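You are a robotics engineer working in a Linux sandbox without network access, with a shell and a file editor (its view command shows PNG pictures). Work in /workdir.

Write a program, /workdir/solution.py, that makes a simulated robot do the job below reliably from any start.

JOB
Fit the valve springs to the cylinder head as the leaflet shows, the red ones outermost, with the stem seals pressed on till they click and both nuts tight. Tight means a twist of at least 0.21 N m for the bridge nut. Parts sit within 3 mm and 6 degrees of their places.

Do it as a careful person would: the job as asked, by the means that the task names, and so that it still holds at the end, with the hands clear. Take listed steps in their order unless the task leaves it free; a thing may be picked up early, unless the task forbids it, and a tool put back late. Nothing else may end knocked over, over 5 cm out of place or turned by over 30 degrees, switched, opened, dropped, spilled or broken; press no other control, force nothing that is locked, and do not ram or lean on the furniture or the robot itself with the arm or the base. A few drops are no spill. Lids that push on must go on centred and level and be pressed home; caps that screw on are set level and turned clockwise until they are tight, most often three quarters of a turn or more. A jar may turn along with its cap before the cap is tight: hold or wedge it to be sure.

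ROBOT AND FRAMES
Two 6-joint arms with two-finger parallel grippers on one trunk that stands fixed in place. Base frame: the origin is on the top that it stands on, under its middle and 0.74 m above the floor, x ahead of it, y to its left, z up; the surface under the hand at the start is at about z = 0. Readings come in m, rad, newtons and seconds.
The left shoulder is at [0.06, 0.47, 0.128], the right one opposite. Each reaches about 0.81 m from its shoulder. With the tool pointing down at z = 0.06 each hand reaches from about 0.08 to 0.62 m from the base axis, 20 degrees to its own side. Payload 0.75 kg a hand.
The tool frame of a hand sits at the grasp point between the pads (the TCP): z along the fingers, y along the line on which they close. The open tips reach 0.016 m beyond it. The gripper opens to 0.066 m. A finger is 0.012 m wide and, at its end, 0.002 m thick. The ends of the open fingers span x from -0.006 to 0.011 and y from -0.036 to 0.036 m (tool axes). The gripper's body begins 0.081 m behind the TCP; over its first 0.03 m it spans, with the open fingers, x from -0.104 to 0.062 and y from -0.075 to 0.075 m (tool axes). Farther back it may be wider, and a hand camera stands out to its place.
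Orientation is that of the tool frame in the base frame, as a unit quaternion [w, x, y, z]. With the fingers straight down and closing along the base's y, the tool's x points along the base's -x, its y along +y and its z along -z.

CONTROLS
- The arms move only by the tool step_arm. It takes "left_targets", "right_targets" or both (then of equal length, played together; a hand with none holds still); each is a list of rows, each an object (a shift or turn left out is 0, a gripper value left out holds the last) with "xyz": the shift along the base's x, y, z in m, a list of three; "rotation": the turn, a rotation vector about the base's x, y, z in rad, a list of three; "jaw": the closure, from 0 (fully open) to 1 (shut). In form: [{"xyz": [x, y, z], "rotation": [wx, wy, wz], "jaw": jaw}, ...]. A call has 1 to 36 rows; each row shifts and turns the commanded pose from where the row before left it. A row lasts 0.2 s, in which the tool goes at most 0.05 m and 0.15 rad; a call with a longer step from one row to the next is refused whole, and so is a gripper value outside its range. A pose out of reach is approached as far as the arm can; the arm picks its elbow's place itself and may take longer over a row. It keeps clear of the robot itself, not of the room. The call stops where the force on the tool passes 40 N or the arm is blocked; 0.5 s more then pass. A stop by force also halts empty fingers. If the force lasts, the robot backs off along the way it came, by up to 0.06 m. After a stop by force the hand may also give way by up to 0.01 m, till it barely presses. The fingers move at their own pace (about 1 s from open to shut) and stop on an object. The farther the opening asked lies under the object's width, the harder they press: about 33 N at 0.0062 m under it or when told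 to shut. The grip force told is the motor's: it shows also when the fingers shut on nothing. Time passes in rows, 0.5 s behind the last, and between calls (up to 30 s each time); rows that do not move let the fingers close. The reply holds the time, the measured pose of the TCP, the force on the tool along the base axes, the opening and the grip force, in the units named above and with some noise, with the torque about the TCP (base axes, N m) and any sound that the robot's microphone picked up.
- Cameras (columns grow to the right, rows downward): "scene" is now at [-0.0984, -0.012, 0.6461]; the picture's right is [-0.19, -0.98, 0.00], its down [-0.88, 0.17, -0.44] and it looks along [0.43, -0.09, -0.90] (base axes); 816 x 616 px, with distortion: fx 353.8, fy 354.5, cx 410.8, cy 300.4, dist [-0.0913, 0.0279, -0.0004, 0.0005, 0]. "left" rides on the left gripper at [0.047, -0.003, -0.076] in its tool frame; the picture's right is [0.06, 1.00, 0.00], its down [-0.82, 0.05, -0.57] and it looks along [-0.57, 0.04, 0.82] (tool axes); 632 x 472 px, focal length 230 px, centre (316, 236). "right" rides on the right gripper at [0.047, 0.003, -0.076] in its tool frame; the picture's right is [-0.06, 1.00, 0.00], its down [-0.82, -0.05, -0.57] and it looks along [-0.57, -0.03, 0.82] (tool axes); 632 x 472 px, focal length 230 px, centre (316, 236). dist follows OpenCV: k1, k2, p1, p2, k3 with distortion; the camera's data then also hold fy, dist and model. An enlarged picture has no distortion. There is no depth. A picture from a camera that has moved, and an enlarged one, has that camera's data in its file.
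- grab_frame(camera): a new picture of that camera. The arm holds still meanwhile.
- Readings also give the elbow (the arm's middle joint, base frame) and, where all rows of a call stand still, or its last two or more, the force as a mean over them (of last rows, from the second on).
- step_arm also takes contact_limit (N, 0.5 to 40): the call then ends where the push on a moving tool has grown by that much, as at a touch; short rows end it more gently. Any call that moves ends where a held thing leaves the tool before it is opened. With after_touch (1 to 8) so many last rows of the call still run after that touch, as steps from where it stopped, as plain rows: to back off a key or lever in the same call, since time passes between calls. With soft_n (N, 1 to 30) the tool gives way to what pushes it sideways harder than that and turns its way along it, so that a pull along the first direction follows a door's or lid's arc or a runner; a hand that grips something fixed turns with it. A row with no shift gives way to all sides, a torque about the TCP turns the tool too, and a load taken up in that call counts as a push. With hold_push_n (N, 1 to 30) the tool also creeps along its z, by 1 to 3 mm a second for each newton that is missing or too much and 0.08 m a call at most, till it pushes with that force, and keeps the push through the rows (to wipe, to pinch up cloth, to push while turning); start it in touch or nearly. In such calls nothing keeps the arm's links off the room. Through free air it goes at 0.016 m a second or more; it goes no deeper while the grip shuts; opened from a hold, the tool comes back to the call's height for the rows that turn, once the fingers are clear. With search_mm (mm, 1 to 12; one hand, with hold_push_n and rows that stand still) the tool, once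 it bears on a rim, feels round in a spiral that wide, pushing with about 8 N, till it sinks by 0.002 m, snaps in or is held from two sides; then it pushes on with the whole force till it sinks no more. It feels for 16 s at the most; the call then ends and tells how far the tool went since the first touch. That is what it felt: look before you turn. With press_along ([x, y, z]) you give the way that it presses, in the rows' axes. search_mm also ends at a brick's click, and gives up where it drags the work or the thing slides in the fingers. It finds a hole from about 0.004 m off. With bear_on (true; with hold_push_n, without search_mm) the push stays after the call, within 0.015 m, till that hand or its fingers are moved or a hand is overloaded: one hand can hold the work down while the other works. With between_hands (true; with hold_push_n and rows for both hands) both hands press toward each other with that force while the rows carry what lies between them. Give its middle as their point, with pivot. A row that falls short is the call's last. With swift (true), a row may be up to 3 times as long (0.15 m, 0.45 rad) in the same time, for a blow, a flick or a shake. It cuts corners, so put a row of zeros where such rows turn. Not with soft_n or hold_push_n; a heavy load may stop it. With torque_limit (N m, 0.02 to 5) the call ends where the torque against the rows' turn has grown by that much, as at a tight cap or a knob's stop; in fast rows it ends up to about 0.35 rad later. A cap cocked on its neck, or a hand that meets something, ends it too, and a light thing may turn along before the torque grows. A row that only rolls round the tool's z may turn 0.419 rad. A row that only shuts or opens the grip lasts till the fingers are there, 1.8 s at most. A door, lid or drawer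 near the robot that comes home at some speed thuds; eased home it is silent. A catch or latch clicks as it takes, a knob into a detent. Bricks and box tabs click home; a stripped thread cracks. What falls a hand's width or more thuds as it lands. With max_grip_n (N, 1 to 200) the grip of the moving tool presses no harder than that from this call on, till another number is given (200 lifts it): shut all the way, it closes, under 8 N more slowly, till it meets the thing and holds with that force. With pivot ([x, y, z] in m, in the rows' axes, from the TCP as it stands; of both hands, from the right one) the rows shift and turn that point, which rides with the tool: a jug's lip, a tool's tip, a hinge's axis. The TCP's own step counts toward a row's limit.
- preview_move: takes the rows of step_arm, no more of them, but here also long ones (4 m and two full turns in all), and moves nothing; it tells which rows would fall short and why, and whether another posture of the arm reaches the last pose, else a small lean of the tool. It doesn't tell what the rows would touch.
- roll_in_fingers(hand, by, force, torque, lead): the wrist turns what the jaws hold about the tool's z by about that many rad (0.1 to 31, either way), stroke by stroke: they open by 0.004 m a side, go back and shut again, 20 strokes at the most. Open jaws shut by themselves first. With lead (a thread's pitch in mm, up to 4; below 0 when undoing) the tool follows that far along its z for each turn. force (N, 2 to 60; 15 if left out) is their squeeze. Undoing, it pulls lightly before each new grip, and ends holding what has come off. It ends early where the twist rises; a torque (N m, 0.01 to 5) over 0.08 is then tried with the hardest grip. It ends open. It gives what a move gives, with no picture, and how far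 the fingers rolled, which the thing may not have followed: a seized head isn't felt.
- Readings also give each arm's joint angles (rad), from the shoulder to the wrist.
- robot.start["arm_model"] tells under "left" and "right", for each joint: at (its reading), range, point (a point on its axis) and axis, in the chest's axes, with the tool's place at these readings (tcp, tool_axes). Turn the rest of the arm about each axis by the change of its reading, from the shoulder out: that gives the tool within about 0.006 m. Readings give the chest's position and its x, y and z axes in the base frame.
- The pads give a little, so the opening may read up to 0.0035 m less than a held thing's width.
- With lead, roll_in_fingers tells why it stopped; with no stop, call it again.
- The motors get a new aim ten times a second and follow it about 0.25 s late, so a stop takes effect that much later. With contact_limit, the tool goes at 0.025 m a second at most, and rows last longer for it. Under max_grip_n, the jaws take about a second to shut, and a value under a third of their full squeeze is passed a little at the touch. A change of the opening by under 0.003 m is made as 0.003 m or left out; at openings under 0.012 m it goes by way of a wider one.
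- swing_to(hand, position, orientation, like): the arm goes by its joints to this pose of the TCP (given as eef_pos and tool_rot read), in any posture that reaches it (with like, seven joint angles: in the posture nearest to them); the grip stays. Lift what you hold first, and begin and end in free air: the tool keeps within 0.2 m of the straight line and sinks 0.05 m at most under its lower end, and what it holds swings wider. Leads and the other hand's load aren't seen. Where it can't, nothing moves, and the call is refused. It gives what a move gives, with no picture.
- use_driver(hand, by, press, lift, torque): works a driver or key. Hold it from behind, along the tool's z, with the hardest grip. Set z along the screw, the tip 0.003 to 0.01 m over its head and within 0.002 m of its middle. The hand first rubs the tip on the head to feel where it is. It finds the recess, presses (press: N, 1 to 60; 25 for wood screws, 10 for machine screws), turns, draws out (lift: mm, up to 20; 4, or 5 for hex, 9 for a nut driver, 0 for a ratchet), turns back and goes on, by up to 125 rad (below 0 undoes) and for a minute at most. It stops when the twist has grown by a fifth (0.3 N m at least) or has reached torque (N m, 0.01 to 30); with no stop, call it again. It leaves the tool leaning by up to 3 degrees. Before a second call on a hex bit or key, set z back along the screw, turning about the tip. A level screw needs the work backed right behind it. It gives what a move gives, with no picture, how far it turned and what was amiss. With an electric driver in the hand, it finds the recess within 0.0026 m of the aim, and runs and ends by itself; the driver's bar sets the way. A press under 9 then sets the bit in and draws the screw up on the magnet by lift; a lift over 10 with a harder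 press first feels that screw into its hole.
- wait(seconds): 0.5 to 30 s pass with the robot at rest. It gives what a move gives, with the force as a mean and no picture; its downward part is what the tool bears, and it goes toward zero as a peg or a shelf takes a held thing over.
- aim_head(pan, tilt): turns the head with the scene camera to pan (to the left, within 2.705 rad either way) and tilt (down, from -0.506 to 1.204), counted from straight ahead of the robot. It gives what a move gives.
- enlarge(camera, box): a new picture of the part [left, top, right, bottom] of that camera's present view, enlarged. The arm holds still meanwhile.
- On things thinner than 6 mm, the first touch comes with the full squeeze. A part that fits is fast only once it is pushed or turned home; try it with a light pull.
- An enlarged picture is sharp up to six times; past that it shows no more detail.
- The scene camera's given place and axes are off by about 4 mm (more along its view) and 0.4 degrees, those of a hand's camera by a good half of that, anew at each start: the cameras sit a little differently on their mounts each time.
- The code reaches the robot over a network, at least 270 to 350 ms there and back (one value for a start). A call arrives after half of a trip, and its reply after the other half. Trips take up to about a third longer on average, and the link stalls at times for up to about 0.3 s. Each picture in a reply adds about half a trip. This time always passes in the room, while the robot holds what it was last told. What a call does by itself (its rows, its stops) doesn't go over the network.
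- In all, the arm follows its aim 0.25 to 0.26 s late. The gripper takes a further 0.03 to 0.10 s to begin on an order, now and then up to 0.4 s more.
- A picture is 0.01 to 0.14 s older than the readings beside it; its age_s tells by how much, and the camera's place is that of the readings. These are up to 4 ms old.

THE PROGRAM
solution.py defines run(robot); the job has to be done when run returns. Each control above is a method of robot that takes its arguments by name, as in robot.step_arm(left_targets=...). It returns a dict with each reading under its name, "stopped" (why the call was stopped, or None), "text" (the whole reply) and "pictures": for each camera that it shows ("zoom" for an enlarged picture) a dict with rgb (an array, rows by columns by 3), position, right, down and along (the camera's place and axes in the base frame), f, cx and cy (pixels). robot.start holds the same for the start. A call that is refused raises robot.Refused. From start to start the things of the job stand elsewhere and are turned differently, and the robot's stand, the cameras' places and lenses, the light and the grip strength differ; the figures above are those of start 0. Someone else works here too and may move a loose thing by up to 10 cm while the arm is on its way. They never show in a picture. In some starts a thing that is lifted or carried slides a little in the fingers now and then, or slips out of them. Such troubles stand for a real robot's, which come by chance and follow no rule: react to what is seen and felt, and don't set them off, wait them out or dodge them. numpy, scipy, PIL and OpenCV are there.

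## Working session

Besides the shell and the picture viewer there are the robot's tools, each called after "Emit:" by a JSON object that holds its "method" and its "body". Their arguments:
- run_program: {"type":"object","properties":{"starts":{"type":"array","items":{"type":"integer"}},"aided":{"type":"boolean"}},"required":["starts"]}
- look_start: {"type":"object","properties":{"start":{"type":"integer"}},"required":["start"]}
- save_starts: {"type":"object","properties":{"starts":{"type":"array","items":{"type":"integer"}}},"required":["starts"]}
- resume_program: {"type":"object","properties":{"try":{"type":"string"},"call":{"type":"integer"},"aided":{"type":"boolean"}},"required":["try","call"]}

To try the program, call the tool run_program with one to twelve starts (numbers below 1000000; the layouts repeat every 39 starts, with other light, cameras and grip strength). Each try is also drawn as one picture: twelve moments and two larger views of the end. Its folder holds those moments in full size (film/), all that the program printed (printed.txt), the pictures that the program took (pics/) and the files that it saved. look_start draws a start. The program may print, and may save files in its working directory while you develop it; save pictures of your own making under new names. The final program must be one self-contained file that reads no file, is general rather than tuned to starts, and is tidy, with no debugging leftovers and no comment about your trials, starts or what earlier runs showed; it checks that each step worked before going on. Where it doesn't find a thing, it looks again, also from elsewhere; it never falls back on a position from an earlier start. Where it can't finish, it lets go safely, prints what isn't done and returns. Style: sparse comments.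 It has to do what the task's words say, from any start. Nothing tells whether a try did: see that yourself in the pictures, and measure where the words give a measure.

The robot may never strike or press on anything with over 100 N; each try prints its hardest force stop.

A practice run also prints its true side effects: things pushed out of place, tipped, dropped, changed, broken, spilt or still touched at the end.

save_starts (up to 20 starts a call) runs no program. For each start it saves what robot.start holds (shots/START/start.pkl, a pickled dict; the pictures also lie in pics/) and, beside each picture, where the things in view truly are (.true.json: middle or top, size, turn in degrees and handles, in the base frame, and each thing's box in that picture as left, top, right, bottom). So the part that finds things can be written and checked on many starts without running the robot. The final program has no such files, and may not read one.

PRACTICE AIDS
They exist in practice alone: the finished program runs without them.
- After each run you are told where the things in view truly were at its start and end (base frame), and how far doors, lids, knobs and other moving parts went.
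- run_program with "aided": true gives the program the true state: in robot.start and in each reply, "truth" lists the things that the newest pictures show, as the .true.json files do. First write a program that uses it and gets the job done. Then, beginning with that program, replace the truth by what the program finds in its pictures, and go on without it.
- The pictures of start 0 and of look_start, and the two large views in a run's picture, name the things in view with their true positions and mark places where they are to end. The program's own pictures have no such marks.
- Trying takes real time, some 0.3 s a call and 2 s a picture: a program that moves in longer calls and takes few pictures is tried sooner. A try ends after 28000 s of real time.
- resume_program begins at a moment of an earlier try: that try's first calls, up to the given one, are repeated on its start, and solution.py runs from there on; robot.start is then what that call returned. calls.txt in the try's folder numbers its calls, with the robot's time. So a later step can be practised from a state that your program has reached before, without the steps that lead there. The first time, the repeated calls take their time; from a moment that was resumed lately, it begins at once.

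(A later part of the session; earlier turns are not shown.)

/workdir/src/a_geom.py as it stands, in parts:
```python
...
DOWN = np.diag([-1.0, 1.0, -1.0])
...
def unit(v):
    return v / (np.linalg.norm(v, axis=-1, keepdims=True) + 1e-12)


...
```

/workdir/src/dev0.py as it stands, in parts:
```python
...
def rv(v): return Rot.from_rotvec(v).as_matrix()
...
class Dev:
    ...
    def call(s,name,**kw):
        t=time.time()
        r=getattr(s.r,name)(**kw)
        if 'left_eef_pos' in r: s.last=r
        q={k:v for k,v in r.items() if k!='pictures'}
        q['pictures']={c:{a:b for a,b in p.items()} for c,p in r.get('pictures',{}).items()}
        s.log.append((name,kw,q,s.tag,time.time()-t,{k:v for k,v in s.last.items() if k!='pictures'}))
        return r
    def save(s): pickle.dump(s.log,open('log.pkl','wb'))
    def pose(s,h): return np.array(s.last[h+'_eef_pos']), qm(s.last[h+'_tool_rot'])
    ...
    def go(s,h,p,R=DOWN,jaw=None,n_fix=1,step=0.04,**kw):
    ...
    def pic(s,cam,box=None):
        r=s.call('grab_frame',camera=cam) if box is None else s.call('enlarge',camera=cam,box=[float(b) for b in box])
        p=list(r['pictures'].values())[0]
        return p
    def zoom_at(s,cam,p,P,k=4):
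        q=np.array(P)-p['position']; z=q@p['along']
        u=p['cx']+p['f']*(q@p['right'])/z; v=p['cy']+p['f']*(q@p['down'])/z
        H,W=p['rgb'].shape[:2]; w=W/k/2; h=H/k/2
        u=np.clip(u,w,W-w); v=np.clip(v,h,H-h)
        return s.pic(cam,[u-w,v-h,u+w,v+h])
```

```bash
cd /workdir; cat > truth.py <<'E'
import json,pickle
def things(s):
    T={}
    for c in ['scene','left','right']:
        for t in json.load(open(f'/workdir/shots/{s%39}/pics/000_{c}.true.json'))['things']:
            T[(t['name'],tuple(t['centre']))]=t
    return list(T.values())
E
python3 - <<'E'
from truth import *
import numpy as np
for s in range(39):
    st=pickle.load(open(f'shots/{s}/start.pkl','rb'))
    print(s,'L',st['left_eef_pos'],'R',st['right_eef_pos'],'|',' '.join('%s%d(%.0f,%.0f)'%({'stem seal':'S','spring retainer':'R','bridge nut':'N'}.get(t['name'],'P'),t['tilt'],t['centre'][0]*1000,t['centre'][1]*1000) for t in things(s) if t['tilt']>35 and t['name']!='spring bridge' and not ('valve' in t['name'] and t['tilt']==90)))
print(set(tuple(np.round(pickle.load(open(f'shots/{s}/start.pkl','rb'))[h+'_tool_rot'],1)+0) for s in range(39) for h in ('left','right')))
E
```

```text
0 L [0.301, 0.337, 0.3634] R [0.2857, -0.0255, 0.2356] | S90(227,151) S180(312,411) S90(196,216)
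1 L [0.309, 0.1718, 0.2377] R [0.2836, -0.0472, 0.2678] | S90(307,101)
2 L [0.294, 0.1981, 0.3103] R [0.2839, -0.0432, 0.2647] | P68(296,107) N61(274,-460)
3 L [0.3162, 0.3581, 0.2881] R [0.3947, -0.4701, 0.202] | P67(243,155) S90(223,266)
4 L [0.2801, 0.3118, 0.3429] R [0.395, -0.4697, 0.2027] | P67(357,205) R60(453,-130) S180(270,342)
5 L [0.3212, 0.3597, 0.2649] R [0.3488, -0.0426, 0.2349] | S180(209,334)
6 L [0.3874, 0.3722, 0.2383] R [0.3948, -0.4694, 0.2019] | R37(265,-508)
7 L [0.3161, 0.1585, 0.2373] R [0.3435, -0.0758, 0.2362] | S92(408,188)
8 L [0.3392, 0.2442, 0.2379] R [0.3441, -0.0698, 0.2358] | 
9 L [0.2841, 0.2116, 0.2845] R [0.3481, -0.0496, 0.2364] | P68(374,106) S180(429,252)
10 L [0.2803, 0.3114, 0.3151] R [0.3945, -0.4695, 0.2019] | P66(234,204) S180(224,467) N90(166,-361) N180(142,-264)
11 L [0.2709, 0.3619, 0.3275] R [0.3944, -0.4698, 0.202] | 
12 L [0.2934, 0.1972, 0.261] R [0.3377, -0.0977, 0.2358] | S180(332,103) S180(410,221)
13 L [0.271, 0.2285, 0.3244] R [0.3445, -0.0702, 0.2358] | R70(451,-258) S90(412,159) N61(276,-306)
14 L [0.3236, 0.3481, 0.3009] R [0.3945, -0.4696, 0.2023] | S180(429,355)
15 L [0.2847, 0.3069, 0.347] R [0.3966, -0.6065, 0.2272] | 
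16 L [0.3223, 0.2675, 0.2884] R [0.3859, -0.6304, 0.2309] | N90(260,-375)
17 L [0.2925, 0.3005, 0.3495] R [0.3948, -0.4699, 0.2022] | R64(204,-507) S90(331,193)
18 L [0.3035, 0.2892, 0.336] R [0.2877, -0.0132, 0.2355] | N63(172,-411)
19 L [0.3095, 0.2819, 0.279] R [0.3469, -0.0598, 0.2356] | S180(271,115) S180(250,173)
20 L [0.3894, 0.2762, 0.2378] R [0.3479, -0.0487, 0.2359] | S180(256,375)
21 L [0.3915, 0.3512, 0.2383] R [0.3949, -0.4699, 0.2023] | S90(249,296)
22 L [0.2924, 0.2003, 0.2788] R [0.3402, -0.0893, 0.2359] | 
23 L [0.279, 0.4361, 0.2864] R [0.3946, -0.4693, 0.2021] | S180(201,343) S180(267,476)
24 L [0.2822, 0.3097, 0.3495] R [0.395, -0.4701, 0.2026] | 
25 L [0.3403, 0.2427, 0.2382] R [0.2858, -0.0211, 0.2357] | S90(441,178) N65(276,-388)
26 L [0.4056, 0.312, 0.2378] R [0.341, -0.0839, 0.2359] | 
27 L [0.3164, 0.4822, 0.2648] R [0.3946, -0.4693, 0.2025] | S180(250,329) N38(280,-458)
28 L [0.3413, 0.2418, 0.2652] R [0.3462, -0.0631, 0.2356] | S180(263,106)
29 L [0.2969, 0.4643, 0.3016] R [0.3945, -0.4694, 0.202] | S90(389,411) N90(312,-425)
30 L [0.2874, 0.3049, 0.3188] R [0.3949, -0.4702, 0.2024] | R65(228,-307) S90(197,230) S180(269,103) N180(205,-494)
31 L [0.3416, 0.2411, 0.2375] R [0.3468, -0.0594, 0.2357] | R180(473,-324)
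32 L [0.2881, 0.3653, 0.2613] R [0.3948, -0.4698, 0.2018] | S90(387,488)
33 L [0.3398, 0.244, 0.238] R [0.3481, -0.0481, 0.2354] | R72(229,-278) S180(202,206)
34 L [0.2766, 0.2221, 0.3131] R [0.391, -0.621, 0.2528] | 
35 L [0.3543, 0.2773, 0.2382] R [0.3461, -0.0631, 0.2357] | R72(347,-224) S180(261,176)
36 L [0.3052, 0.1797, 0.2759] R [0.2814, -0.0602, 0.2849] | R70(229,-241)
37 L [0.3328, 0.3088, 0.2615] R [0.2864, -0.0211, 0.2356] | S180(259,146)
38 L [0.3128, 0.2781, 0.3164] R [0.3743, -0.6519, 0.2235] | S90(370,382) S90(324,103)
{(np.float64(0.0), np.float64(0.0), np.float64(1.0), np.float64(0.0))}
```

```bash
cd /workdir; (cat src/dev0.py; cat src/a_geom.py; sed 1d kin.py; cat <<'E'
def park(d):
    for h,s in (('left',1),('right',-1)):
        p,_=d.pose(h); d.go(h,[0.27,0.45*s,0.28],n_fix=0)
def run(robot):
    d=Dev(robot); park(d)
    T=robot.start['truth']; T=T['things'] if isinstance(T,dict) else T
    d.truth=T
    robot.aim_head(pan=0.0,tilt=0.95)
    s=d.pic('scene')
    odd=[t for t in T if (t['tilt']>35 and 'seal' not in t['name']) or t['name']=='spring bridge']
    for t in odd:
        c=np.array(t['centre']); h='left' if c[1]>0 else 'right'; d.tag=t
        d.zoom_at('scene',s,c,6)
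        for yaw,pitch in ((0,0),(1.2,0.3),(-1.2,0.3)):
            R=rv([0,0,yaw])@rv([0,-pitch,0])@DOWN
            p=c-R[:,2]*0.075+R[:,0]*-0.01
            if abs(c[1])<0.25: 
                if yaw: continue
                p[2]=0.11
            d.go(h,d.pose(h)[0]*[1,1,0]+[0,0,0.2],d.pose(h)[1],n_fix=0)
            d.go(h,[p[0],p[1],0.2],R,n_fix=0); d.go(h,p,R,n_fix=0)
            w=d.pic(h); d.zoom_at(h,w,c,4 if 'bridge'!=t['name'][-6:] else 1.6)
        d.go(h,d.pose(h)[0]*[1,1,0]+[0,0,0.2],d.pose(h)[1],n_fix=0)
        d.go(h,[0.27,0.45*np.sign(c[1]),0.28],n_fix=0)
    for h,sg in (('right',-1),('left',1)):
        d.go(h,[0.12,0.2*sg,0.25],n_fix=0); d.go(h,[0.1,0.2*sg,0.15],rv([0,0.3,0])@DOWN,n_fix=0)
        for j in (0,0.3,0.6,0.8,1):
            d.tag=('jaw',h,j); d.call('step_arm',**{h+'_targets':[{'jaw':j}]}); print(j,d.last[h+'_grip_width'],d.last['clock']); d.pic(h); 
            if h=='right': d.pic(h,[196,110,436,290])
        d.call('step_arm',**{h+'_targets':[{'jaw':0}]})
        d.go(h,[0.12,0.2*sg,0.25],n_fix=0)
        if h=='right':
            P=np.array([0.16,-0.0,0.3]); v=unit(P-s['position']); z=np.array([0,1.0,0])
            for x in (v,-np.cross(z,v)):
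                R=np.c_[x,np.cross(z,x),z]; d.tag=('side',); d.go(h,P,R); d.zoom_at('scene',s,P-z*0.09,2.6); d.zoom_at('scene',s,P-z*0.02,6)
            d.go(h,[0.16,-0.25,0.25],n_fix=0)
        d.go(h,[0.27,0.45*sg,0.28],n_fix=0)
    d.save()
E
) > solution.py
```

```text
(no output)
```

Emit:
{"method": "run_program", "body": {"starts": [10,31,33,2], "aided": true}}

```text
start 10: the program ran to its end; ended at 171 s after 128 calls; force stops 0; side effects: none; picture: runs/010_start10/film.png
truly, at the start (base frame, m): red valve spring middle [0.315, 0.456, 0.02], turned 50.0 degrees; spring retainer middle [0.26, -0.267, 0.019], turned -35.0 degrees; blue valve spring middle [0.314, 0.241, 0.02], turned 169.0 degrees; spring retainer middle [0.371, -0.159, 0.005], turned 73.0 degrees; blue valve spring middle [0.336, 0.351, 0.013], turned -90.0 degrees; spring retainer middle [0.376, -0.312, 0.005], turned 142.0 degrees; red valve spring middle [0.234, 0.204, 0.019], turned -159.0 degrees; spring retainer middle [0.374, -0.362, 0.005], turned -164.0 degrees; spring bridge middle [0.315, -0.281, 0.019], turned -90.0 degrees; stem seal middle [0.224, 0.467, 0.007], turned 35.0 degrees; stem seal middle [0.265, 0.287, 0.021], turned 57.0 degrees; stem seal middle [0.262, 0.403, 0.021], turned 36.0 degrees; stem seal middle [0.171, 0.24, 0.007], turned 4.0 degrees; bridge nut middle [0.166, -0.361, 0.015], turned 87.0 degrees; bridge nut middle [0.142, -0.264, 0.008], turned -117.0 degrees; retainer board middle [0.26, -0.281, 0.011], turned -90.0 degrees
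truly, at the end (base frame, m): red valve spring middle [0.315, 0.456, 0.02], turned 50.0 degrees; spring retainer middle [0.26, -0.267, 0.019], turned -35.0 degrees; blue valve spring middle [0.314, 0.241, 0.02], turned 169.0 degrees; spring retainer middle [0.371, -0.159, 0.005], turned 73.0 degrees; blue valve spring middle [0.336, 0.351, 0.013], turned -90.0 degrees; spring retainer middle [0.376, -0.312, 0.005], turned 142.0 degrees; red valve spring middle [0.234, 0.204, 0.019], turned -159.0 degrees; spring retainer middle [0.374, -0.362, 0.005], turned -164.0 degrees; spring bridge middle [0.315, -0.281, 0.019], turned -90.0 degrees; stem seal middle [0.224, 0.467, 0.007], turned 35.0 degrees; stem seal middle [0.265, 0.287, 0.021], turned 57.0 degrees; stem seal middle [0.262, 0.403, 0.021], turned 36.0 degrees; stem seal middle [0.171, 0.24, 0.007], turned 4.0 degrees; bridge nut middle [0.166, -0.361, 0.015], turned 87.0 degrees; bridge nut middle [0.142, -0.264, 0.008], turned -117.0 degrees; spring board middle [0.24, 0.34, 0.01], turned -90.0 degrees
-0.1] None [-0.4, 0.7, -2.4] 73.4 
go right 0 [1.9 1.2 6.7] [0.9 0.6 0.3] None [0.6, 2.2, 1.7] 76.2 
go right 0 [-0.5 -0.1  1.7] [ 0.1 -0.  -0. ] None [-0.4, 0.1, 1.2] 77.7 
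go right 0 [-1.5 -0.6 -9.4] [-0.2  0.4  0.1] None [-0.5, -2.1, -2.8] 80.0 
go right 0 [-0.1 -0.4  4. ] [-1.4  0.5  0.6] None [-0.8, -1.3, -2.2] 84.7 
go right 0 [-0.4  2.7  9.8] [ 0.8 -0.1 -0.1] None [0.7, 0.5, 1.5] 86.1 
go right 0 [  0.   -3.2 -12.7] [-1.   0.4 -0.6] None [0.1, -0.9, -1.7] 88.5 
go right 0 [-0.5  4.3  1.1] [ 0.8  1.6 -0.7] None [-2.3, 0.2, -2.7] 91.3 
go right 0 [3.1 0.2 4.9] [ 0.1 -0.1  0.1] None [3.4, 1.5, 1.3] 93.2 
go right 0 [-2.5 -6.4 -4.2] [-0.9 -0.2  0.6] None [-0.5, -2.8, -2.2] 95.2 
go right 0 [2.8 5.6 6.6] [ 0.5 -0.6  0. ] None [-1.2, 1.5, 2.0] 96.7 
go right 0 [ -0.7  -2.5 -10.1] [-1.3  0.6 -0.2] None [-0.6, 0.2, -2.4] 99.0 
go right 0 [-1.8  1.1  7.6] [0.4 1.8 0.3] None [-1.1, 3.6, 2.4] 101.9 
go right 0 [ 2.4 -1.9  2.1] [ 0.5 -0.2 -0.1] None [0.2, 0.6, 1.2] 103.5 
go right 0 [-2.5 -2.4 -8.7] [-1.1  0.5  0.1] None [1.2, 0.1, -1.6] 105.9 
go right 0 [-0.8  2.7  4.5] [-2.3 -0.4  1.1] None [-1.1, -3.4, -2.3] 110.5 
go right 0 [0.3 3.7 4.9] [ 0.3 -0.1 -0.4] None [-0.4, 0.7, 1.4] 112.1 
go right 0 [  0.6  -3.6 -10. ] [-1.3  0.1 -0.7] None [-0.9, 0.0, -0.9] 114.5 
go right 0 [-0.8  1.7  4.3] [ 0.3  2.5 -0.5] None [-2.3, -0.4, -3.7] 117.3 
go right 0 [ 5.2 -5.8 -1.5] [-0.6 -0.5  0.5] None [-0.2, -2.4, -2.6] 119.8 
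go right 0 [-1.2  4.7  7.1] [ 0.5 -0.9 -0.4] None [0.2, 0.0, 1.9] 121.2 
0 0.0659 122.2
0.3 0.0461 124.4
0.6 0.0259 126.6
0.8 0.013 128.8
1 0.0 131.0
go right 0 [-0.4  0.7 -8.3] [-1.3  0.8  0. ] None [0.2, -0.6, -2.2] 135.2 
go right 0 [ -9.9 -35.2  -3.5] [-10.5  18.  -16. ] None [0.9, 0.9, 1.6] 139.6 
go right 1 [ -7.1 -27.8  -3.7] [ -7.8  17.  -14. ] None [-8.4, 1.6, 2.9] 141.1 
go right 0 [ -5.1 -22.7  -3. ] [  4.6  87.2 -15.6] None [-3.8, 0.8, 3.5] 143.5 
go right 1 [ -4.6 -20.3  -2.6] [  4.7  81.1 -14.8] None [-7.1, 1.7, 2.4] 144.7 
go right 0 [-7.8 -1.3 -1. ] [-0.8 -1.   4. ] None [-0.7, -2.2, -3.2] 150.3 
go right 0 [-1.8  1.  -2.5] [ 0.8  0.6 -0.8] None [-1.9, 0.2, -3.5] 152.4 
go left 0 [-0.2  7.6 -0.3] [ 1.1 -0.3 -0.5] None [-0.4, 1.8, -2.7] 154.8 
go left 0 [ 0.1 -5.1  3.7] [-0.7 -1.1  0.6] None [-1.1, -0.5, 1.2] 156.2 
0 0.0659 157.2
0.3 0.0461 159.1
0.6 0.0259 160.8
0.8 0.013 162.5
1 0.0 164.2
go left 0 [-0.2  0.  -6.4] [ 1.1  0.6 -0.3] None [0.8, 0.8, -2.1] 168.0 
go left 0 [-3.1 -1.7  4.3] [-1.7  0.2  0.3] None [-2.4, 0.6, -3.6] 170.4

start 31: the program ran to its end; ended at 116 s after 84 calls; force stops 0; side effects: none; picture: runs/010_start31/film.png
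truly, at the start (base frame, m): red valve spring middle [0.37, 0.266, 0.034], turned -90.0 degrees; spring retainer middle [0.324, -0.221, 0.008], turned -32.0 degrees; blue valve spring middle [0.37, 0.318, 0.034], turned -90.0 degrees; spring retainer middle [0.25, -0.46, 0.005], turned -107.0 degrees; blue valve spring middle [0.415, 0.163, 0.02], turned 31.0 degrees; spring retainer middle [0.473, -0.324, 0.005], turned -107.0 degrees; red valve spring middle [0.37, 0.162, 0.034], turned -90.0 degrees; spring retainer middle [0.395, -0.31, 0.019], turned 129.0 degrees; spring bridge middle [0.43, -0.493, 0.019], turned -63.0 degrees; stem seal middle [0.332, 0.289, 0.021], turned -51.0 degrees; stem seal middle [0.284, 0.278, 0.021], turned 110.0 degrees; stem seal middle [0.267, 0.327, 0.007], turned -2.0 degrees; stem seal middle [0.318, 0.196, 0.021], turned -30.0 degrees; bridge nut middle [0.3, -0.467, 0.022], turned 5.0 degrees; bridge nut middle [0.27, -0.393, 0.01], turned 24.0 degrees; twin head middle [0.325, -0.05, 0.071], turned -90.0 degrees
truly, at the end (base frame, m): red valve spring middle [0.37, 0.266, 0.034], turned -90.0 degrees; spring retainer middle [0.324, -0.221, 0.008], turned -32.0 degrees; blue valve spring middle [0.37, 0.318, 0.034], turned -90.0 degrees; spring retainer middle [0.25, -0.46, 0.005], turned -107.0 degrees; blue valve spring middle [0.415, 0.163, 0.02], turned 31.0 degrees; spring retainer middle [0.473, -0.324, 0.005], turned -107.0 degrees; red valve spring middle [0.37, 0.162, 0.034], turned -90.0 degrees; spring retainer middle [0.395, -0.31, 0.019], turned 129.0 degrees; spring bridge middle [0.43, -0.493, 0.019], turned -63.0 degrees; stem seal middle [0.332, 0.289, 0.021], turned -51.0 degrees; stem seal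 middle [0.284, 0.278, 0.021], turned 110.0 degrees; stem seal middle [0.267, 0.327, 0.007], turned -2.0 degrees; stem seal middle [0.318, 0.196, 0.021], turned -30.0 degrees; bridge nut middle [0.3, -0.467, 0.022], turned 5.0 degrees; bridge nut middle [0.27, -0.393, 0.01], turned 24.0 degrees; retainer board middle [0.365, -0.365, 0.011], turned -90.0 degrees
.    0.9 -16.6] [-0.7  1.4 -0.5] None [1.1, 0.1, -1.5] 15.4 
go right 0 [1.7 2.6 8.6] [1.8 1.3 0.2] None [4.9, 1.6, 1.1] 18.3 
go right 0 [-1.9 -3.5  9.3] [ 0.5 -0.8 -0.1] None [1.2, 0.4, 1.7] 19.9 
go right 0 [ -1.3   1.2 -15.1] [-0.2  1.5  0.5] None [0.5, -0.7, -2.3] 22.5 
go right 0 [ 0.9  0.5 10.4] [-2.1  2.2  0.1] None [-4.7, -3.6, -2.3] 27.1 
go right 0 [0.1 2.7 5.5] [ 0.4 -0.4 -0.3] None [0.0, -0.2, 1.6] 28.8 
go right 0 [  0.3   0.2 -15.6] [-1.   1.4 -0.2] None [-0.1, -0.5, -2.3] 31.4 
go right 0 [ 4.  -0.2 14.5] [ 2.1  1.  -0.9] None [2.7, 0.3, 2.4] 34.2 
go right 0 [-3.4 -0.2  2.1] [0.1 0.1 0.3] None [3.9, 0.3, 1.3] 36.2 
go right 0 [-3.9  1.4 -6.5] [ 0.3  0.5 -0.2] None [-2.9, 0.5, -1.5] 38.1 
go right 0 [ 2.4 -0.7  6.2] [-0.1 -0.5  0.2] None [0.6, 0.8, 1.0] 39.6 
go right 0 [  1.3   0.1 -13.7] [ 0.1  1.6 -0. ] None [0.0, 0.9, -1.5] 42.1 
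go right 0 [ 1.  -0.7  7.8] [ 2.   0.2 -0.4] None [0.0, -0.5, -0.4] 45.0 
go right 0 [-0.7 -2.2  5.9] [ 0.2 -0.7 -0. ] None [-0.2, -0.4, 1.4] 46.5 
go right 0 [ -2.2   1.5 -11.7] [0.6 1.3 0.5] None [0.0, -0.8, -2.3] 49.0 
go right 0 [ 0.4 -0.8  6.5] [-1.   3.4  0.2] None [-3.0, -0.9, -2.1] 53.8 
go right 0 [2.1 2.2 6.6] [ 0.5 -0.6 -0.2] None [0.9, 0.4, 1.3] 55.2 
go right 0 [ -0.9  -0.6 -12.4] [-0.5  1.1 -0.2] None [0.2, 1.0, -1.9] 57.8 
go right 0 [2.3 0.5 4.9] [ 1.5  0.9 -0.8] None [0.0, 0.3, -1.2] 60.7 
go right 0 [-0.5 -4.   3. ] [-0.7 -1.1  0.7] None [-0.3, -2.4, -2.5] 63.1 
go right 0 [0.7 2.4 4.7] [ 0.2 -0.8 -0.4] None [-0.5, 0.4, 1.0] 64.6 
0 0.066 65.6
0.3 0.0459 68.0
0.6 0.0258 70.3
0.8 0.0129 72.7
1 0.0 75.2
go right 0 [ 0.7  1.6 -7.6] [-0.7  0.7  0.3] None [0.5, 0.3, -2.6] 79.6 
go right 0 [ -9.1 -36.6  -3.2] [-10.2  18.4 -16. ] None [-0.1, -0.2, 0.7] 84.1 
go right 1 [ -7.3 -28.5  -4.9] [ -8.3  14.3 -13.4] None [0.7, -0.8, 0.9] 85.5 
go right 0 [ -6.7 -23.3  -3.6] [  3.8  86.7 -15.2] None [1.3, -1.2, 1.9] 88.1 
go right 1 [ -7.8 -21.1  -2.2] [  3.9  79.4 -13.9] None [0.6, 0.2, 1.3] 89.4 
go right 0 [-2.4  0.9  0.6] [-1.1 -0.6  0.8] None [0.0, -0.9, -2.5] 95.2 
go right 0 [-1.4  0.  -1.5] [ 0.3  1.1 -0.7] None [-2.1, 0.5, -2.2] 97.2 
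go left 0 [ 0.3  3.5 -2.9] [ 1.1 -0.6 -0.3] None [-0.5, 2.3, -2.3] 99.7 
go left 0 [ 0.3 -3.4  6.2] [-0.8 -1.   0.7] None [-0.2, -1.5, 2.0] 101.2 
0 0.066 102.2
0.3 0.0459 104.2
0.6 0.0258 106.2
0.8 0.0129 108.1
1 0.0 109.9
go left 0 [-0.3  1.  -7.4] [ 1.4  0.8 -0.5] None [0.2, 1.2, -2.5] 113.8 
go left 0 [-1.4 -2.8  3.4] [-1.3  0.6  0.5] None [-2.6, -0.3, -3.5] 116.3

start 33: the program ran to its end; ended at 125 s after 92 calls; force stops 0; side effects: none; picture: runs/010_start33/film.png
truly, at the start (base frame, m): red valve spring middle [0.244, 0.279, 0.034], turned -76.0 degrees; spring retainer middle [0.229, -0.278, 0.012], turned -86.0 degrees; blue valve spring middle [0.264, 0.196, 0.034], turned -164.0 degrees; spring retainer middle [0.433, -0.346, 0.005], turned 5.0 degrees; blue valve spring middle [0.204, 0.111, 0.013], turned -57.0 degrees; spring retainer middle [0.271, -0.465, 0.019], turned 93.0 degrees; red valve spring middle [0.272, 0.139, 0.034], turned -2.0 degrees; spring retainer middle [0.322, -0.261, 0.019], turned -28.0 degrees; spring bridge middle [0.37, -0.365, 0.019], turned -90.0 degrees; stem seal middle [0.307, 0.202, 0.021], turned -180.0 degrees; stem seal middle [0.36, 0.218, 0.007], turned -119.0 degrees; stem seal middle [0.202, 0.206, 0.007], turned 90.0 degrees; stem seal middle [0.221, 0.35, 0.007], turned 128.0 degrees; bridge nut middle [0.321, -0.4, 0.022], turned 159.0 degrees; bridge nut middle [0.2, -0.512, 0.008], turned -172.0 degrees; twin head middle [0.275, -0.05, 0.071], turned -90.0 degrees
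truly, at the end (base frame, m): red valve spring middle [0.244, 0.279, 0.034], turned -76.0 degrees; spring retainer middle [0.229, -0.278, 0.012], turned -86.0 degrees; blue valve spring middle [0.264, 0.196, 0.034], turned -164.0 degrees; spring retainer middle [0.433, -0.346, 0.005], turned 5.0 degrees; blue valve spring middle [0.204, 0.111, 0.013], turned -57.0 degrees; spring retainer middle [0.271, -0.465, 0.019], turned 93.0 degrees; red valve spring middle [0.272, 0.139, 0.034], turned -2.0 degrees; spring retainer middle [0.322, -0.261, 0.019], turned -28.0 degrees; spring bridge middle [0.37, -0.365, 0.019], turned -90.0 degrees; stem seal middle [0.307, 0.202, 0.021], turned -180.0 degrees; stem seal middle [0.36, 0.218, 0.007], turned -119.0 degrees; stem seal middle [0.202, 0.206, 0.007], turned 90.0 degrees; stem seal middle [0.221, 0.35, 0.007], turned 128.0 degrees; bridge nut middle [0.321, -0.4, 0.022], turned 159.0 degrees; bridge nut middle [0.2, -0.512, 0.008], turned -172.0 degrees; retainer board middle [0.315, -0.365, 0.011], turned -90.0 degrees
.8 2.7 6.8] [ 0.8 -0.6 -0. ] None [-0.2, 0.6, 0.8] 27.9 
go right 0 [  0.   -1.1 -11.9] [-1.3  0.6 -0.3] None [-1.0, 0.0, -1.5] 30.3 
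go right 0 [-0.1  0.9  4.8] [ 0.9  2.2 -0.9] None [-2.7, 0.6, -2.0] 33.2 
go left 0 [-0.4  0.   1. ] [ 0.  -0.1  0.1] None [2.4, -0.7, 1.1] 35.3 
go left 0 [-1.9  3.8 -6. ] [ 0.7 -0.6 -0.5] None [-1.2, 3.6, -2.9] 37.9 
go left 0 [ 0.2 -3.3  6.5] [-0.3 -0.7 -0.3] None [0.0, -0.1, 1.8] 39.4 
go left 0 [ -1.1   0.7 -15.1] [1.7 0.9 0. ] None [-0.5, -0.3, -1.4] 41.9 
go left 0 [ 0.4 -1.4  9.4] [-1.9  0.5  0.5] None [-2.1, 1.0, -2.6] 44.5 
go right 0 [1.5 0.4 2.8] [-0.   0.1 -0.1] None [3.9, 1.0, 0.2] 46.5 
go right 0 [-5.2 -4.3 -5.9] [-0.1  0.8  0.1] None [-3.9, -1.9, -1.8] 48.1 
go right 0 [3.9 1.6 6.3] [-0.2 -0.8 -0.2] None [0.7, -0.9, 2.4] 49.6 
go right 0 [ -0.7  -0.1 -13.5] [-0.2  1.1  0.1] None [-0.3, 0.0, -2.8] 52.1 
go right 0 [2.6 3.9 8.3] [1.6 1.  0.3] None [2.8, 0.9, 0.6] 54.9 
go right 0 [-1.8 -2.4  6.7] [ 0.1 -0.4 -0.2] None [1.0, 0.4, 2.0] 56.4 
go right 0 [ -2.    0.1 -12.4] [0.1 1.3 0.4] None [0.1, -0.4, -3.1] 58.8 
go right 0 [ 0.8 -0.6  6.4] [-2.   2.5  0. ] None [-4.0, -1.6, -1.9] 63.5 
go right 0 [1.4 1.6 5.8] [ 0.4 -0.5  0. ] None [1.1, 0.4, 1.8] 64.9 
go right 0 [ -1.6  -1.7 -11.7] [-1.   1.1 -0.4] None [0.4, -0.1, -2.6] 67.4 
go right 0 [2.  3.4 4.5] [ 1.8  1.8 -0.6] None [-0.2, -0.7, -2.8] 70.3 
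go right 0 [ 0.  -5.5  1.5] [-1.1 -1.   0.2] None [-0.1, -3.3, -3.0] 72.8 
go right 0 [-1.3  2.7  7. ] [ 0.8 -0.9 -0.1] None [-0.6, 1.7, 1.9] 74.2 
0 0.0659 75.3
0.3 0.0461 77.8
0.6 0.0259 80.3
0.8 0.013 82.7
1 0.0 84.9
go right 0 [ 2.3 -0.7 -7.9] [-1.   0.9 -0.2] None [1.1, 0.1, -3.3] 89.3 
go right 0 [ -9.9 -28.9  -2.8] [ -8.2  17.1 -13.7] None [-7.9, 0.7, 3.3] 94.2 
go right 1 [ -8.6 -27.2  -0.9] [ -7.2  17.5 -13.7] None [-10.5, 1.7, 3.4] 95.3 
go right 0 [ -6.1 -22.2  -1.8] [  4.9  88.6 -15.4] None [-9.5, 2.1, 3.1] 97.9 
go right 1 [ -5.5 -20.8  -1.9] [  4.5  80.9 -15. ] None [-5.4, 1.3, 2.5] 99.1 
go right 0 [-7.3 -0.3  0.9] [-0.9 -1.6  3.8] None [-1.4, -2.6, -2.6] 104.8 
go right 0 [-0.4  1.9  0. ] [ 0.6  0.8 -0.8] None [-2.5, -0.9, -3.6] 106.9 
go left 0 [ 1.1  4.6 -2.7] [ 0.9 -0.3 -0.2] None [0.5, 1.5, -1.5] 109.3 
go left 0 [-1.7 -4.2  6.5] [-0.4 -0.9  0.6] None [0.5, -1.3, 1.7] 110.8 
0 0.0659 111.8
0.3 0.0461 113.6
0.6 0.0259 115.3
0.8 0.013 117.2
1 0.0 119.0
go left 0 [ 2.   0.7 -8.2] [1.1 0.8 0.1] None [-0.8, -0.5, -2.2] 122.8 
go left 0 [-2.4 -1.   5.8] [-1.5  0.2  0.1] None [-2.3, -0.5, -3.6] 125.3

start 2: the program ran to its end; ended at 164 s after 118 calls; force stops 0; side effects: none; picture: runs/010_start2/film.png
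truly, at the start (base frame, m): red valve spring middle [0.427, 0.182, 0.013], turned -97.0 degrees; spring retainer middle [0.357, -0.329, 0.019], turned -130.0 degrees; blue valve spring middle [0.265, 0.2, 0.02], turned -66.0 degrees; spring retainer middle [0.273, -0.29, 0.008], turned 62.0 degrees; blue valve spring middle [0.287, 0.372, 0.013], turned 174.0 degrees; spring retainer middle [0.372, -0.391, 0.019], turned -163.0 degrees; red valve spring middle [0.296, 0.107, 0.019], turned -126.0 degrees; spring retainer middle [0.301, -0.36, 0.019], turned -159.0 degrees; spring bridge middle [0.451, -0.493, 0.015], turned -98.0 degrees; stem seal middle [0.337, 0.275, 0.021], turned 45.0 degrees; stem seal middle [0.335, 0.179, 0.021], turned -153.0 degrees; stem seal middle [0.348, 0.312, 0.021], turned 147.0 degrees; stem seal middle [0.376, 0.126, 0.007], turned 9.0 degrees; bridge nut middle [0.483, -0.296, 0.008], turned -83.0 degrees; bridge nut middle [0.274, -0.46, 0.014], turned -116.0 degrees; twin head middle [0.325, -0.05, 0.071], turned -90.0 degrees
truly, at the end (base frame, m): red valve spring middle [0.427, 0.182, 0.013], turned -97.0 degrees; spring retainer middle [0.357, -0.329, 0.019], turned -130.0 degrees; blue valve spring middle [0.265, 0.2, 0.02], turned -66.0 degrees; spring retainer middle [0.273, -0.29, 0.008], turned 62.0 degrees; blue valve spring middle [0.287, 0.372, 0.013], turned 174.0 degrees; spring retainer middle [0.372, -0.391, 0.019], turned -163.0 degrees; red valve spring middle [0.296, 0.107, 0.019], turned -126.0 degrees; spring retainer middle [0.301, -0.36, 0.019], turned -159.0 degrees; spring bridge middle [0.451, -0.493, 0.015], turned -98.0 degrees; stem seal middle [0.337, 0.275, 0.021], turned 45.0 degrees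; stem seal middle [0.335, 0.179, 0.021], turned -153.0 degrees; stem seal middle [0.348, 0.312, 0.021], turned 147.0 degrees; stem seal middle [0.376, 0.126, 0.007], turned 9.0 degrees; bridge nut middle [0.483, -0.296, 0.008], turned -83.0 degrees; bridge nut middle [0.274, -0.46, 0.014], turned -116.0 degrees; retainer board middle [0.363, -0.365, 0.011], turned -90.0 degrees
.8 -0. ] None [0.0, 0.3, -2.5] 64.0 
go right 0 [3.  2.5 7.6] [2.1 0.5 0.2] None [-0.4, 0.7, -1.8] 67.0 
go right 0 [ 0.4 -4.   7.2] [ 0.1 -1.  -0.4] None [0.6, -0.8, 1.9] 68.5 
go right 0 [  0.    1.7 -13.8] [0.5 1.6 0.8] None [0.1, 0.6, -3.0] 71.2 
go right 0 [-0.9 -0.3  9.1] [-1.1  3.4 -0.1] None [-4.2, -1.2, -2.0] 75.8 
go right 0 [-0.4  1.9  6.3] [ 0.  -0.8  0.1] None [0.8, 0.7, 0.5] 77.3 
go right 0 [ -2.3  -1.  -11.8] [-0.3  1.6 -0.8] None [-0.6, -0.5, -1.4] 79.8 
go right 0 [6.3 2.3 5.8] [ 1.9  1.  -0.3] None [-0.6, 0.5, -3.1] 82.7 
go right 0 [ 0.  -0.5  3.7] [ 0.1 -0.6  0.1] None [3.0, -0.5, 1.0] 84.6 
go right 0 [-1.7  2.1 -0.7] [-0.1 -0.1 -0.1] None [-1.7, 1.2, -1.1] 85.8 
go right 0 [-0.9 -0.7  4.7] [ 0.  -0.8 -0.1] None [-0.4, -0.2, 1.8] 87.3 
go right 0 [-1.7 -0.1 -8.4] [0.  1.3 0. ] None [-0.1, 0.9, -1.1] 89.8 
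go right 0 [ 1.4 -2.4  4.5] [1.3 0.4 0.2] None [-1.5, 1.5, -1.6] 92.7 
go right 0 [ 2.4 -0.9  6.1] [-0.  -0.3 -0.5] None [0.0, -1.1, 2.4] 94.2 
go right 0 [ -2.2   2.1 -11.5] [0.4 0.9 0.7] None [-0.3, -1.1, -2.5] 96.8 
go right 0 [-2.  -3.   3.5] [-0.9  2.2  0.1] None [-1.7, -1.4, -2.0] 101.4 
go right 0 [-0.1  1.6  7.6] [ 0.2 -0.3 -0.8] None [-0.7, -1.2, 1.4] 102.8 
go right 0 [ -1.2  -0.3 -11.4] [-0.5  0.8  0.4] None [-0.4, 0.0, -2.0] 105.4 
go right 0 [3.7 2.3 2. ] [ 1.   0.7 -0.3] None [-2.7, 1.0, -2.5] 108.2 
go right 0 [-0.4 -5.7  0.4] [-0.8 -0.5  0.1] None [0.6, -2.5, -1.8] 110.6 
go right 0 [2.4 6.6 6.8] [ 0.9 -0.9 -0.4] None [0.0, 0.9, 1.3] 112.1 
0 0.0661 113.2
0.3 0.0461 115.4
0.6 0.0261 118.0
0.8 0.013 120.3
1 0.0 122.6
go right 0 [-0.7 -1.4 -7.6] [-0.9  0.6  0. ] None [0.3, -1.0, -1.7] 127.2 
go right 0 [-10.  -37.1  -2.6] [-10.2  18.1 -16.1] None [-0.2, -0.4, 0.8] 131.8 
go right 1 [ -9.8 -28.6  -4.3] [ -7.9  13.8 -13.1] None [-0.6, 0.7, 1.6] 133.3 
go right 0 [ -8.1 -23.1  -2.6] [  3.9  85.9 -14.8] None [0.7, -0.2, 1.4] 135.8 
go right 1 [ -7.7 -20.9  -2.6] [  3.7  79.3 -14.1] None [0.6, -0.9, 1.5] 137.0 
go right 0 [-2.  -1.3  0.7] [-1.7 -0.7  1.5] None [-0.7, -1.1, -2.0] 142.9 
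go right 0 [-2.3  1.1  0.4] [ 0.6  0.9 -1. ] None [-2.5, -0.7, -2.9] 145.0 
go left 0 [ 0.   6.5 -1.5] [ 0.8 -0.6 -0.3] None [-0.1, 3.2, -1.4] 147.4 
go left 0 [-2.1 -5.7  5.7] [-0.5 -0.6  0.1] None [-0.6, -0.5, 1.8] 148.9 
0 0.0661 150.0
0.3 0.0461 151.9
0.6 0.0261 153.7
0.8 0.013 155.4
1 0.0 157.2
go left 0 [ 3.6  1.4 -8. ] [0.9 0.9 0.1] None [0.7, -0.1, -2.6] 161.1 
go left 0 [-5.1  1.3  5.2] [-1.4  0.1  0.1] None [-2.2, -0.6, -3.0] 163.7
```

```bash
cd /workdir; ls; ls src runs; cat src/dev0.py; cat src/a_geom.py; cat kin.py
```

```text
an1.py
an2.py
cal.py
cal_head.py
kin.py
mont.py
pics
runs
shots
solution.py
src
start0
tmp
truth.py
runs:
003_start0
004_start0
005_start0
006_start0
007_start0
007_start1
007_start2
007_start3
008_start0
009_start0
010_start10
010_start2
010_start31
010_start33

src:
a_geom.py
dev0.py
import numpy as np, pickle, cv2, time, os
from scipy.spatial.transform import Rotation as Rot
DOWN=np.array([[-1.,0,0],[0,1,0],[0,0,-1]])
def rv(v): return Rot.from_rotvec(v).as_matrix()
def qm(q): return Rot.from_quat([q[1],q[2],q[3],q[0]]).as_matrix()
class Dev:
    def __init__(s,robot):
        s.r=robot; s.last=robot.start; s.log=[]; s.tag=''
    def call(s,name,**kw):
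        t=time.time()
        r=getattr(s.r,name)(**kw)
        if 'left_eef_pos' in r: s.last=r
        q={k:v for k,v in r.items() if k!='pictures'}
        q['pictures']={c:{a:b for a,b in p.items()} for c,p in r.get('pictures',{}).items()}
        s.log.append((name,kw,q,s.tag,time.time()-t,{k:v for k,v in s.last.items() if k!='pictures'}))
        return r
    def save(s): pickle.dump(s.log,open('log.pkl','wb'))
    def pose(s,h): return np.array(s.last[h+'_eef_pos']), qm(s.last[h+'_tool_rot'])
    def step(s,h,d,w=(0,0,0),n=1,**kw):
        row={'xyz':(np.array(d)/n).tolist(),'rotation':(np.array(w)/n).tolist()}
        return s.call('step_arm',**{h+'_targets':[row]*n},**kw)
    def go(s,h,p,R=DOWN,jaw=None,n_fix=1,step=0.04,**kw):
        for k in range(1+n_fix):
            p0,R0=s.pose(h)
            d=np.array(p)-p0; w=Rot.from_matrix(R@R0.T).as_rotvec()
            n=int(max(1,np.ceil(np.linalg.norm(d)/step),np.ceil(np.linalg.norm(w)/0.13)))
            row={'xyz':(d/n).tolist(),'rotation':(w/n).tolist()}
            if jaw is not None: row['jaw']=jaw
            s.call('step_arm',**{h+'_targets':[row]*n},**kw)
            p1,R1=s.pose(h)
            print('go',h,k,np.round((p1-p)*1000,1),np.round(np.degrees(Rot.from_matrix(R1@R.T).as_rotvec()),1),s.last['stopped'],s.last[h+'_wrist_force'],s.last['clock'], s.last['text'].split('clock')[0])
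    def pic(s,cam,box=None):
        r=s.call('grab_frame',camera=cam) if box is None else s.call('enlarge',camera=cam,box=[float(b) for b in box])
        p=list(r['pictures'].values())[0]
        return p
    def zoom_at(s,cam,p,P,k=4):
        q=np.array(P)-p['position']; z=q@p['along']
        u=p['cx']+p['f']*(q@p['right'])/z; v=p['cy']+p['f']*(q@p['down'])/z
        H,W=p['rgb'].shape[:2]; w=W/k/2; h=H/k/2
        u=np.clip(u,w,W-w); v=np.clip(v,h,H-h)
        return s.pic(cam,[u-w,v-h,u+w,v+h])
import itertools

import cv2
import numpy as np
from scipy import ndimage
from scipy.spatial.transform import Rotation

MM = 0.001
DEG = np.pi / 180
EX, EY, UP = np.eye(3)
DOWN = np.diag([-1.0, 1.0, -1.0])


# ---------------------------------------------------------------- geometry

def unit(v):
    return v / (np.linalg.norm(v, axis=-1, keepdims=True) + 1e-12)


def turn(vector):
    return Rotation.from_rotvec(vector).as_matrix()


def turn_vector(rot):
    return Rotation.from_matrix(rot).as_rotvec()


def frame(rot=np.eye(3), pos=(0, 0, 0)):
    pose = np.eye(4)
    pose[:3, :3], pose[:3, 3] = rot, pos
    return pose


def inv(pose):
    return frame(pose[:3, :3].T, -pose[:3, :3].T @ pose[:3, 3])


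def carry(pose, points):
    return np.asarray(points) @ pose[:3, :3].T + pose[:3, 3]


def shifted(pose, by):
    return frame(pose[:3, :3], pose[:3, 3] + by)


def angle(a, b):
    return np.arccos(np.clip(unit(a) @ unit(b), -1, 1))


def shortest_turn(a, b):
    normal = np.cross(a, b)
    if np.linalg.norm(normal) < 1e-9:
        normal = np.cross(a, (0.6, 0.64, 0.48))
    return turn(unit(normal) * angle(a, b))


def axis_frame(axis, pos):
    return frame(shortest_turn(UP, axis), pos)


def twist(goal, pose):
    """Shift and turn that take pose to goal."""
    return np.r_[goal[:3, 3] - pose[:3, 3], turn_vector(goal[:3, :3] @ pose[:3, :3].T)]


def twisted(pose, by):
    return frame(turn(by[3:]) @ pose[:3, :3], pose[:3, 3] + by[:3])
exec(open('/workdir/src/a_geom.py').read())
UPPER,BEND,FORE,WRIST=0.30585,0.19596,0.300,0.1997
def Rz(a): c,s=np.cos(a),np.sin(a); return np.array([[c,-s,0],[s,c,0],[0,0,1]])
def Ry(a): c,s=np.cos(a),np.sin(a); return np.array([[c,0,s],[0,1,0],[-s,0,c]])
def sh(h): return np.array([0.06,0.47 if h=='left' else -0.47,0.128])
def fk(h,q):
    A=Rz(q[0]); e=sh(h)+A@Ry(q[1]+BEND)@UP*UPPER; B=A@Ry(q[1]+q[2]); w=e+B[:,2]*FORE
    R=B@Rz(q[3])@Ry(q[4])@Rz(q[5]); return frame(R,w+R[:,2]*WRIST)
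def ik(h,T):
    w=T[:3,3]-T[:3,2]*WRIST-sh(h); r=np.hypot(w[0],w[1]); d=np.linalg.norm(w)
    q1=np.arctan2(w[1],w[0]); el=np.arccos(np.clip((d*d-UPPER**2-FORE**2)/(2*UPPER*FORE),-1,1))
    a=np.arctan2(r,w[2])-np.arctan2(FORE*np.sin(el),UPPER+FORE*np.cos(el))
    M=(Rz(q1)@Ry(a+el)).T@T[:3,:3]
    return np.array([q1,a-BEND,el+BEND,np.arctan2(M[1,2],M[0,2]),np.arccos(M[2,2]),np.arctan2(M[2,1],-M[2,0])])
def jac(h,q):
    T=fk(h,q); return np.array([twist(fk(h,q+1e-6*e),T)/1e-6 for e in np.eye(6)]).T
def qm(q): return Rotation.from_quat([q[1],q[2],q[3],q[0]]).as_matrix()
def read(r,h):
    s=-1 if h=='left' else 1
    return frame(qm(r[h+'_tool_rot']),r[h+'_eef_pos']), np.array(r[h+'_joint angles'])[[0,1,3,4,5,6]]*[s,1,1,s,1,s]
```

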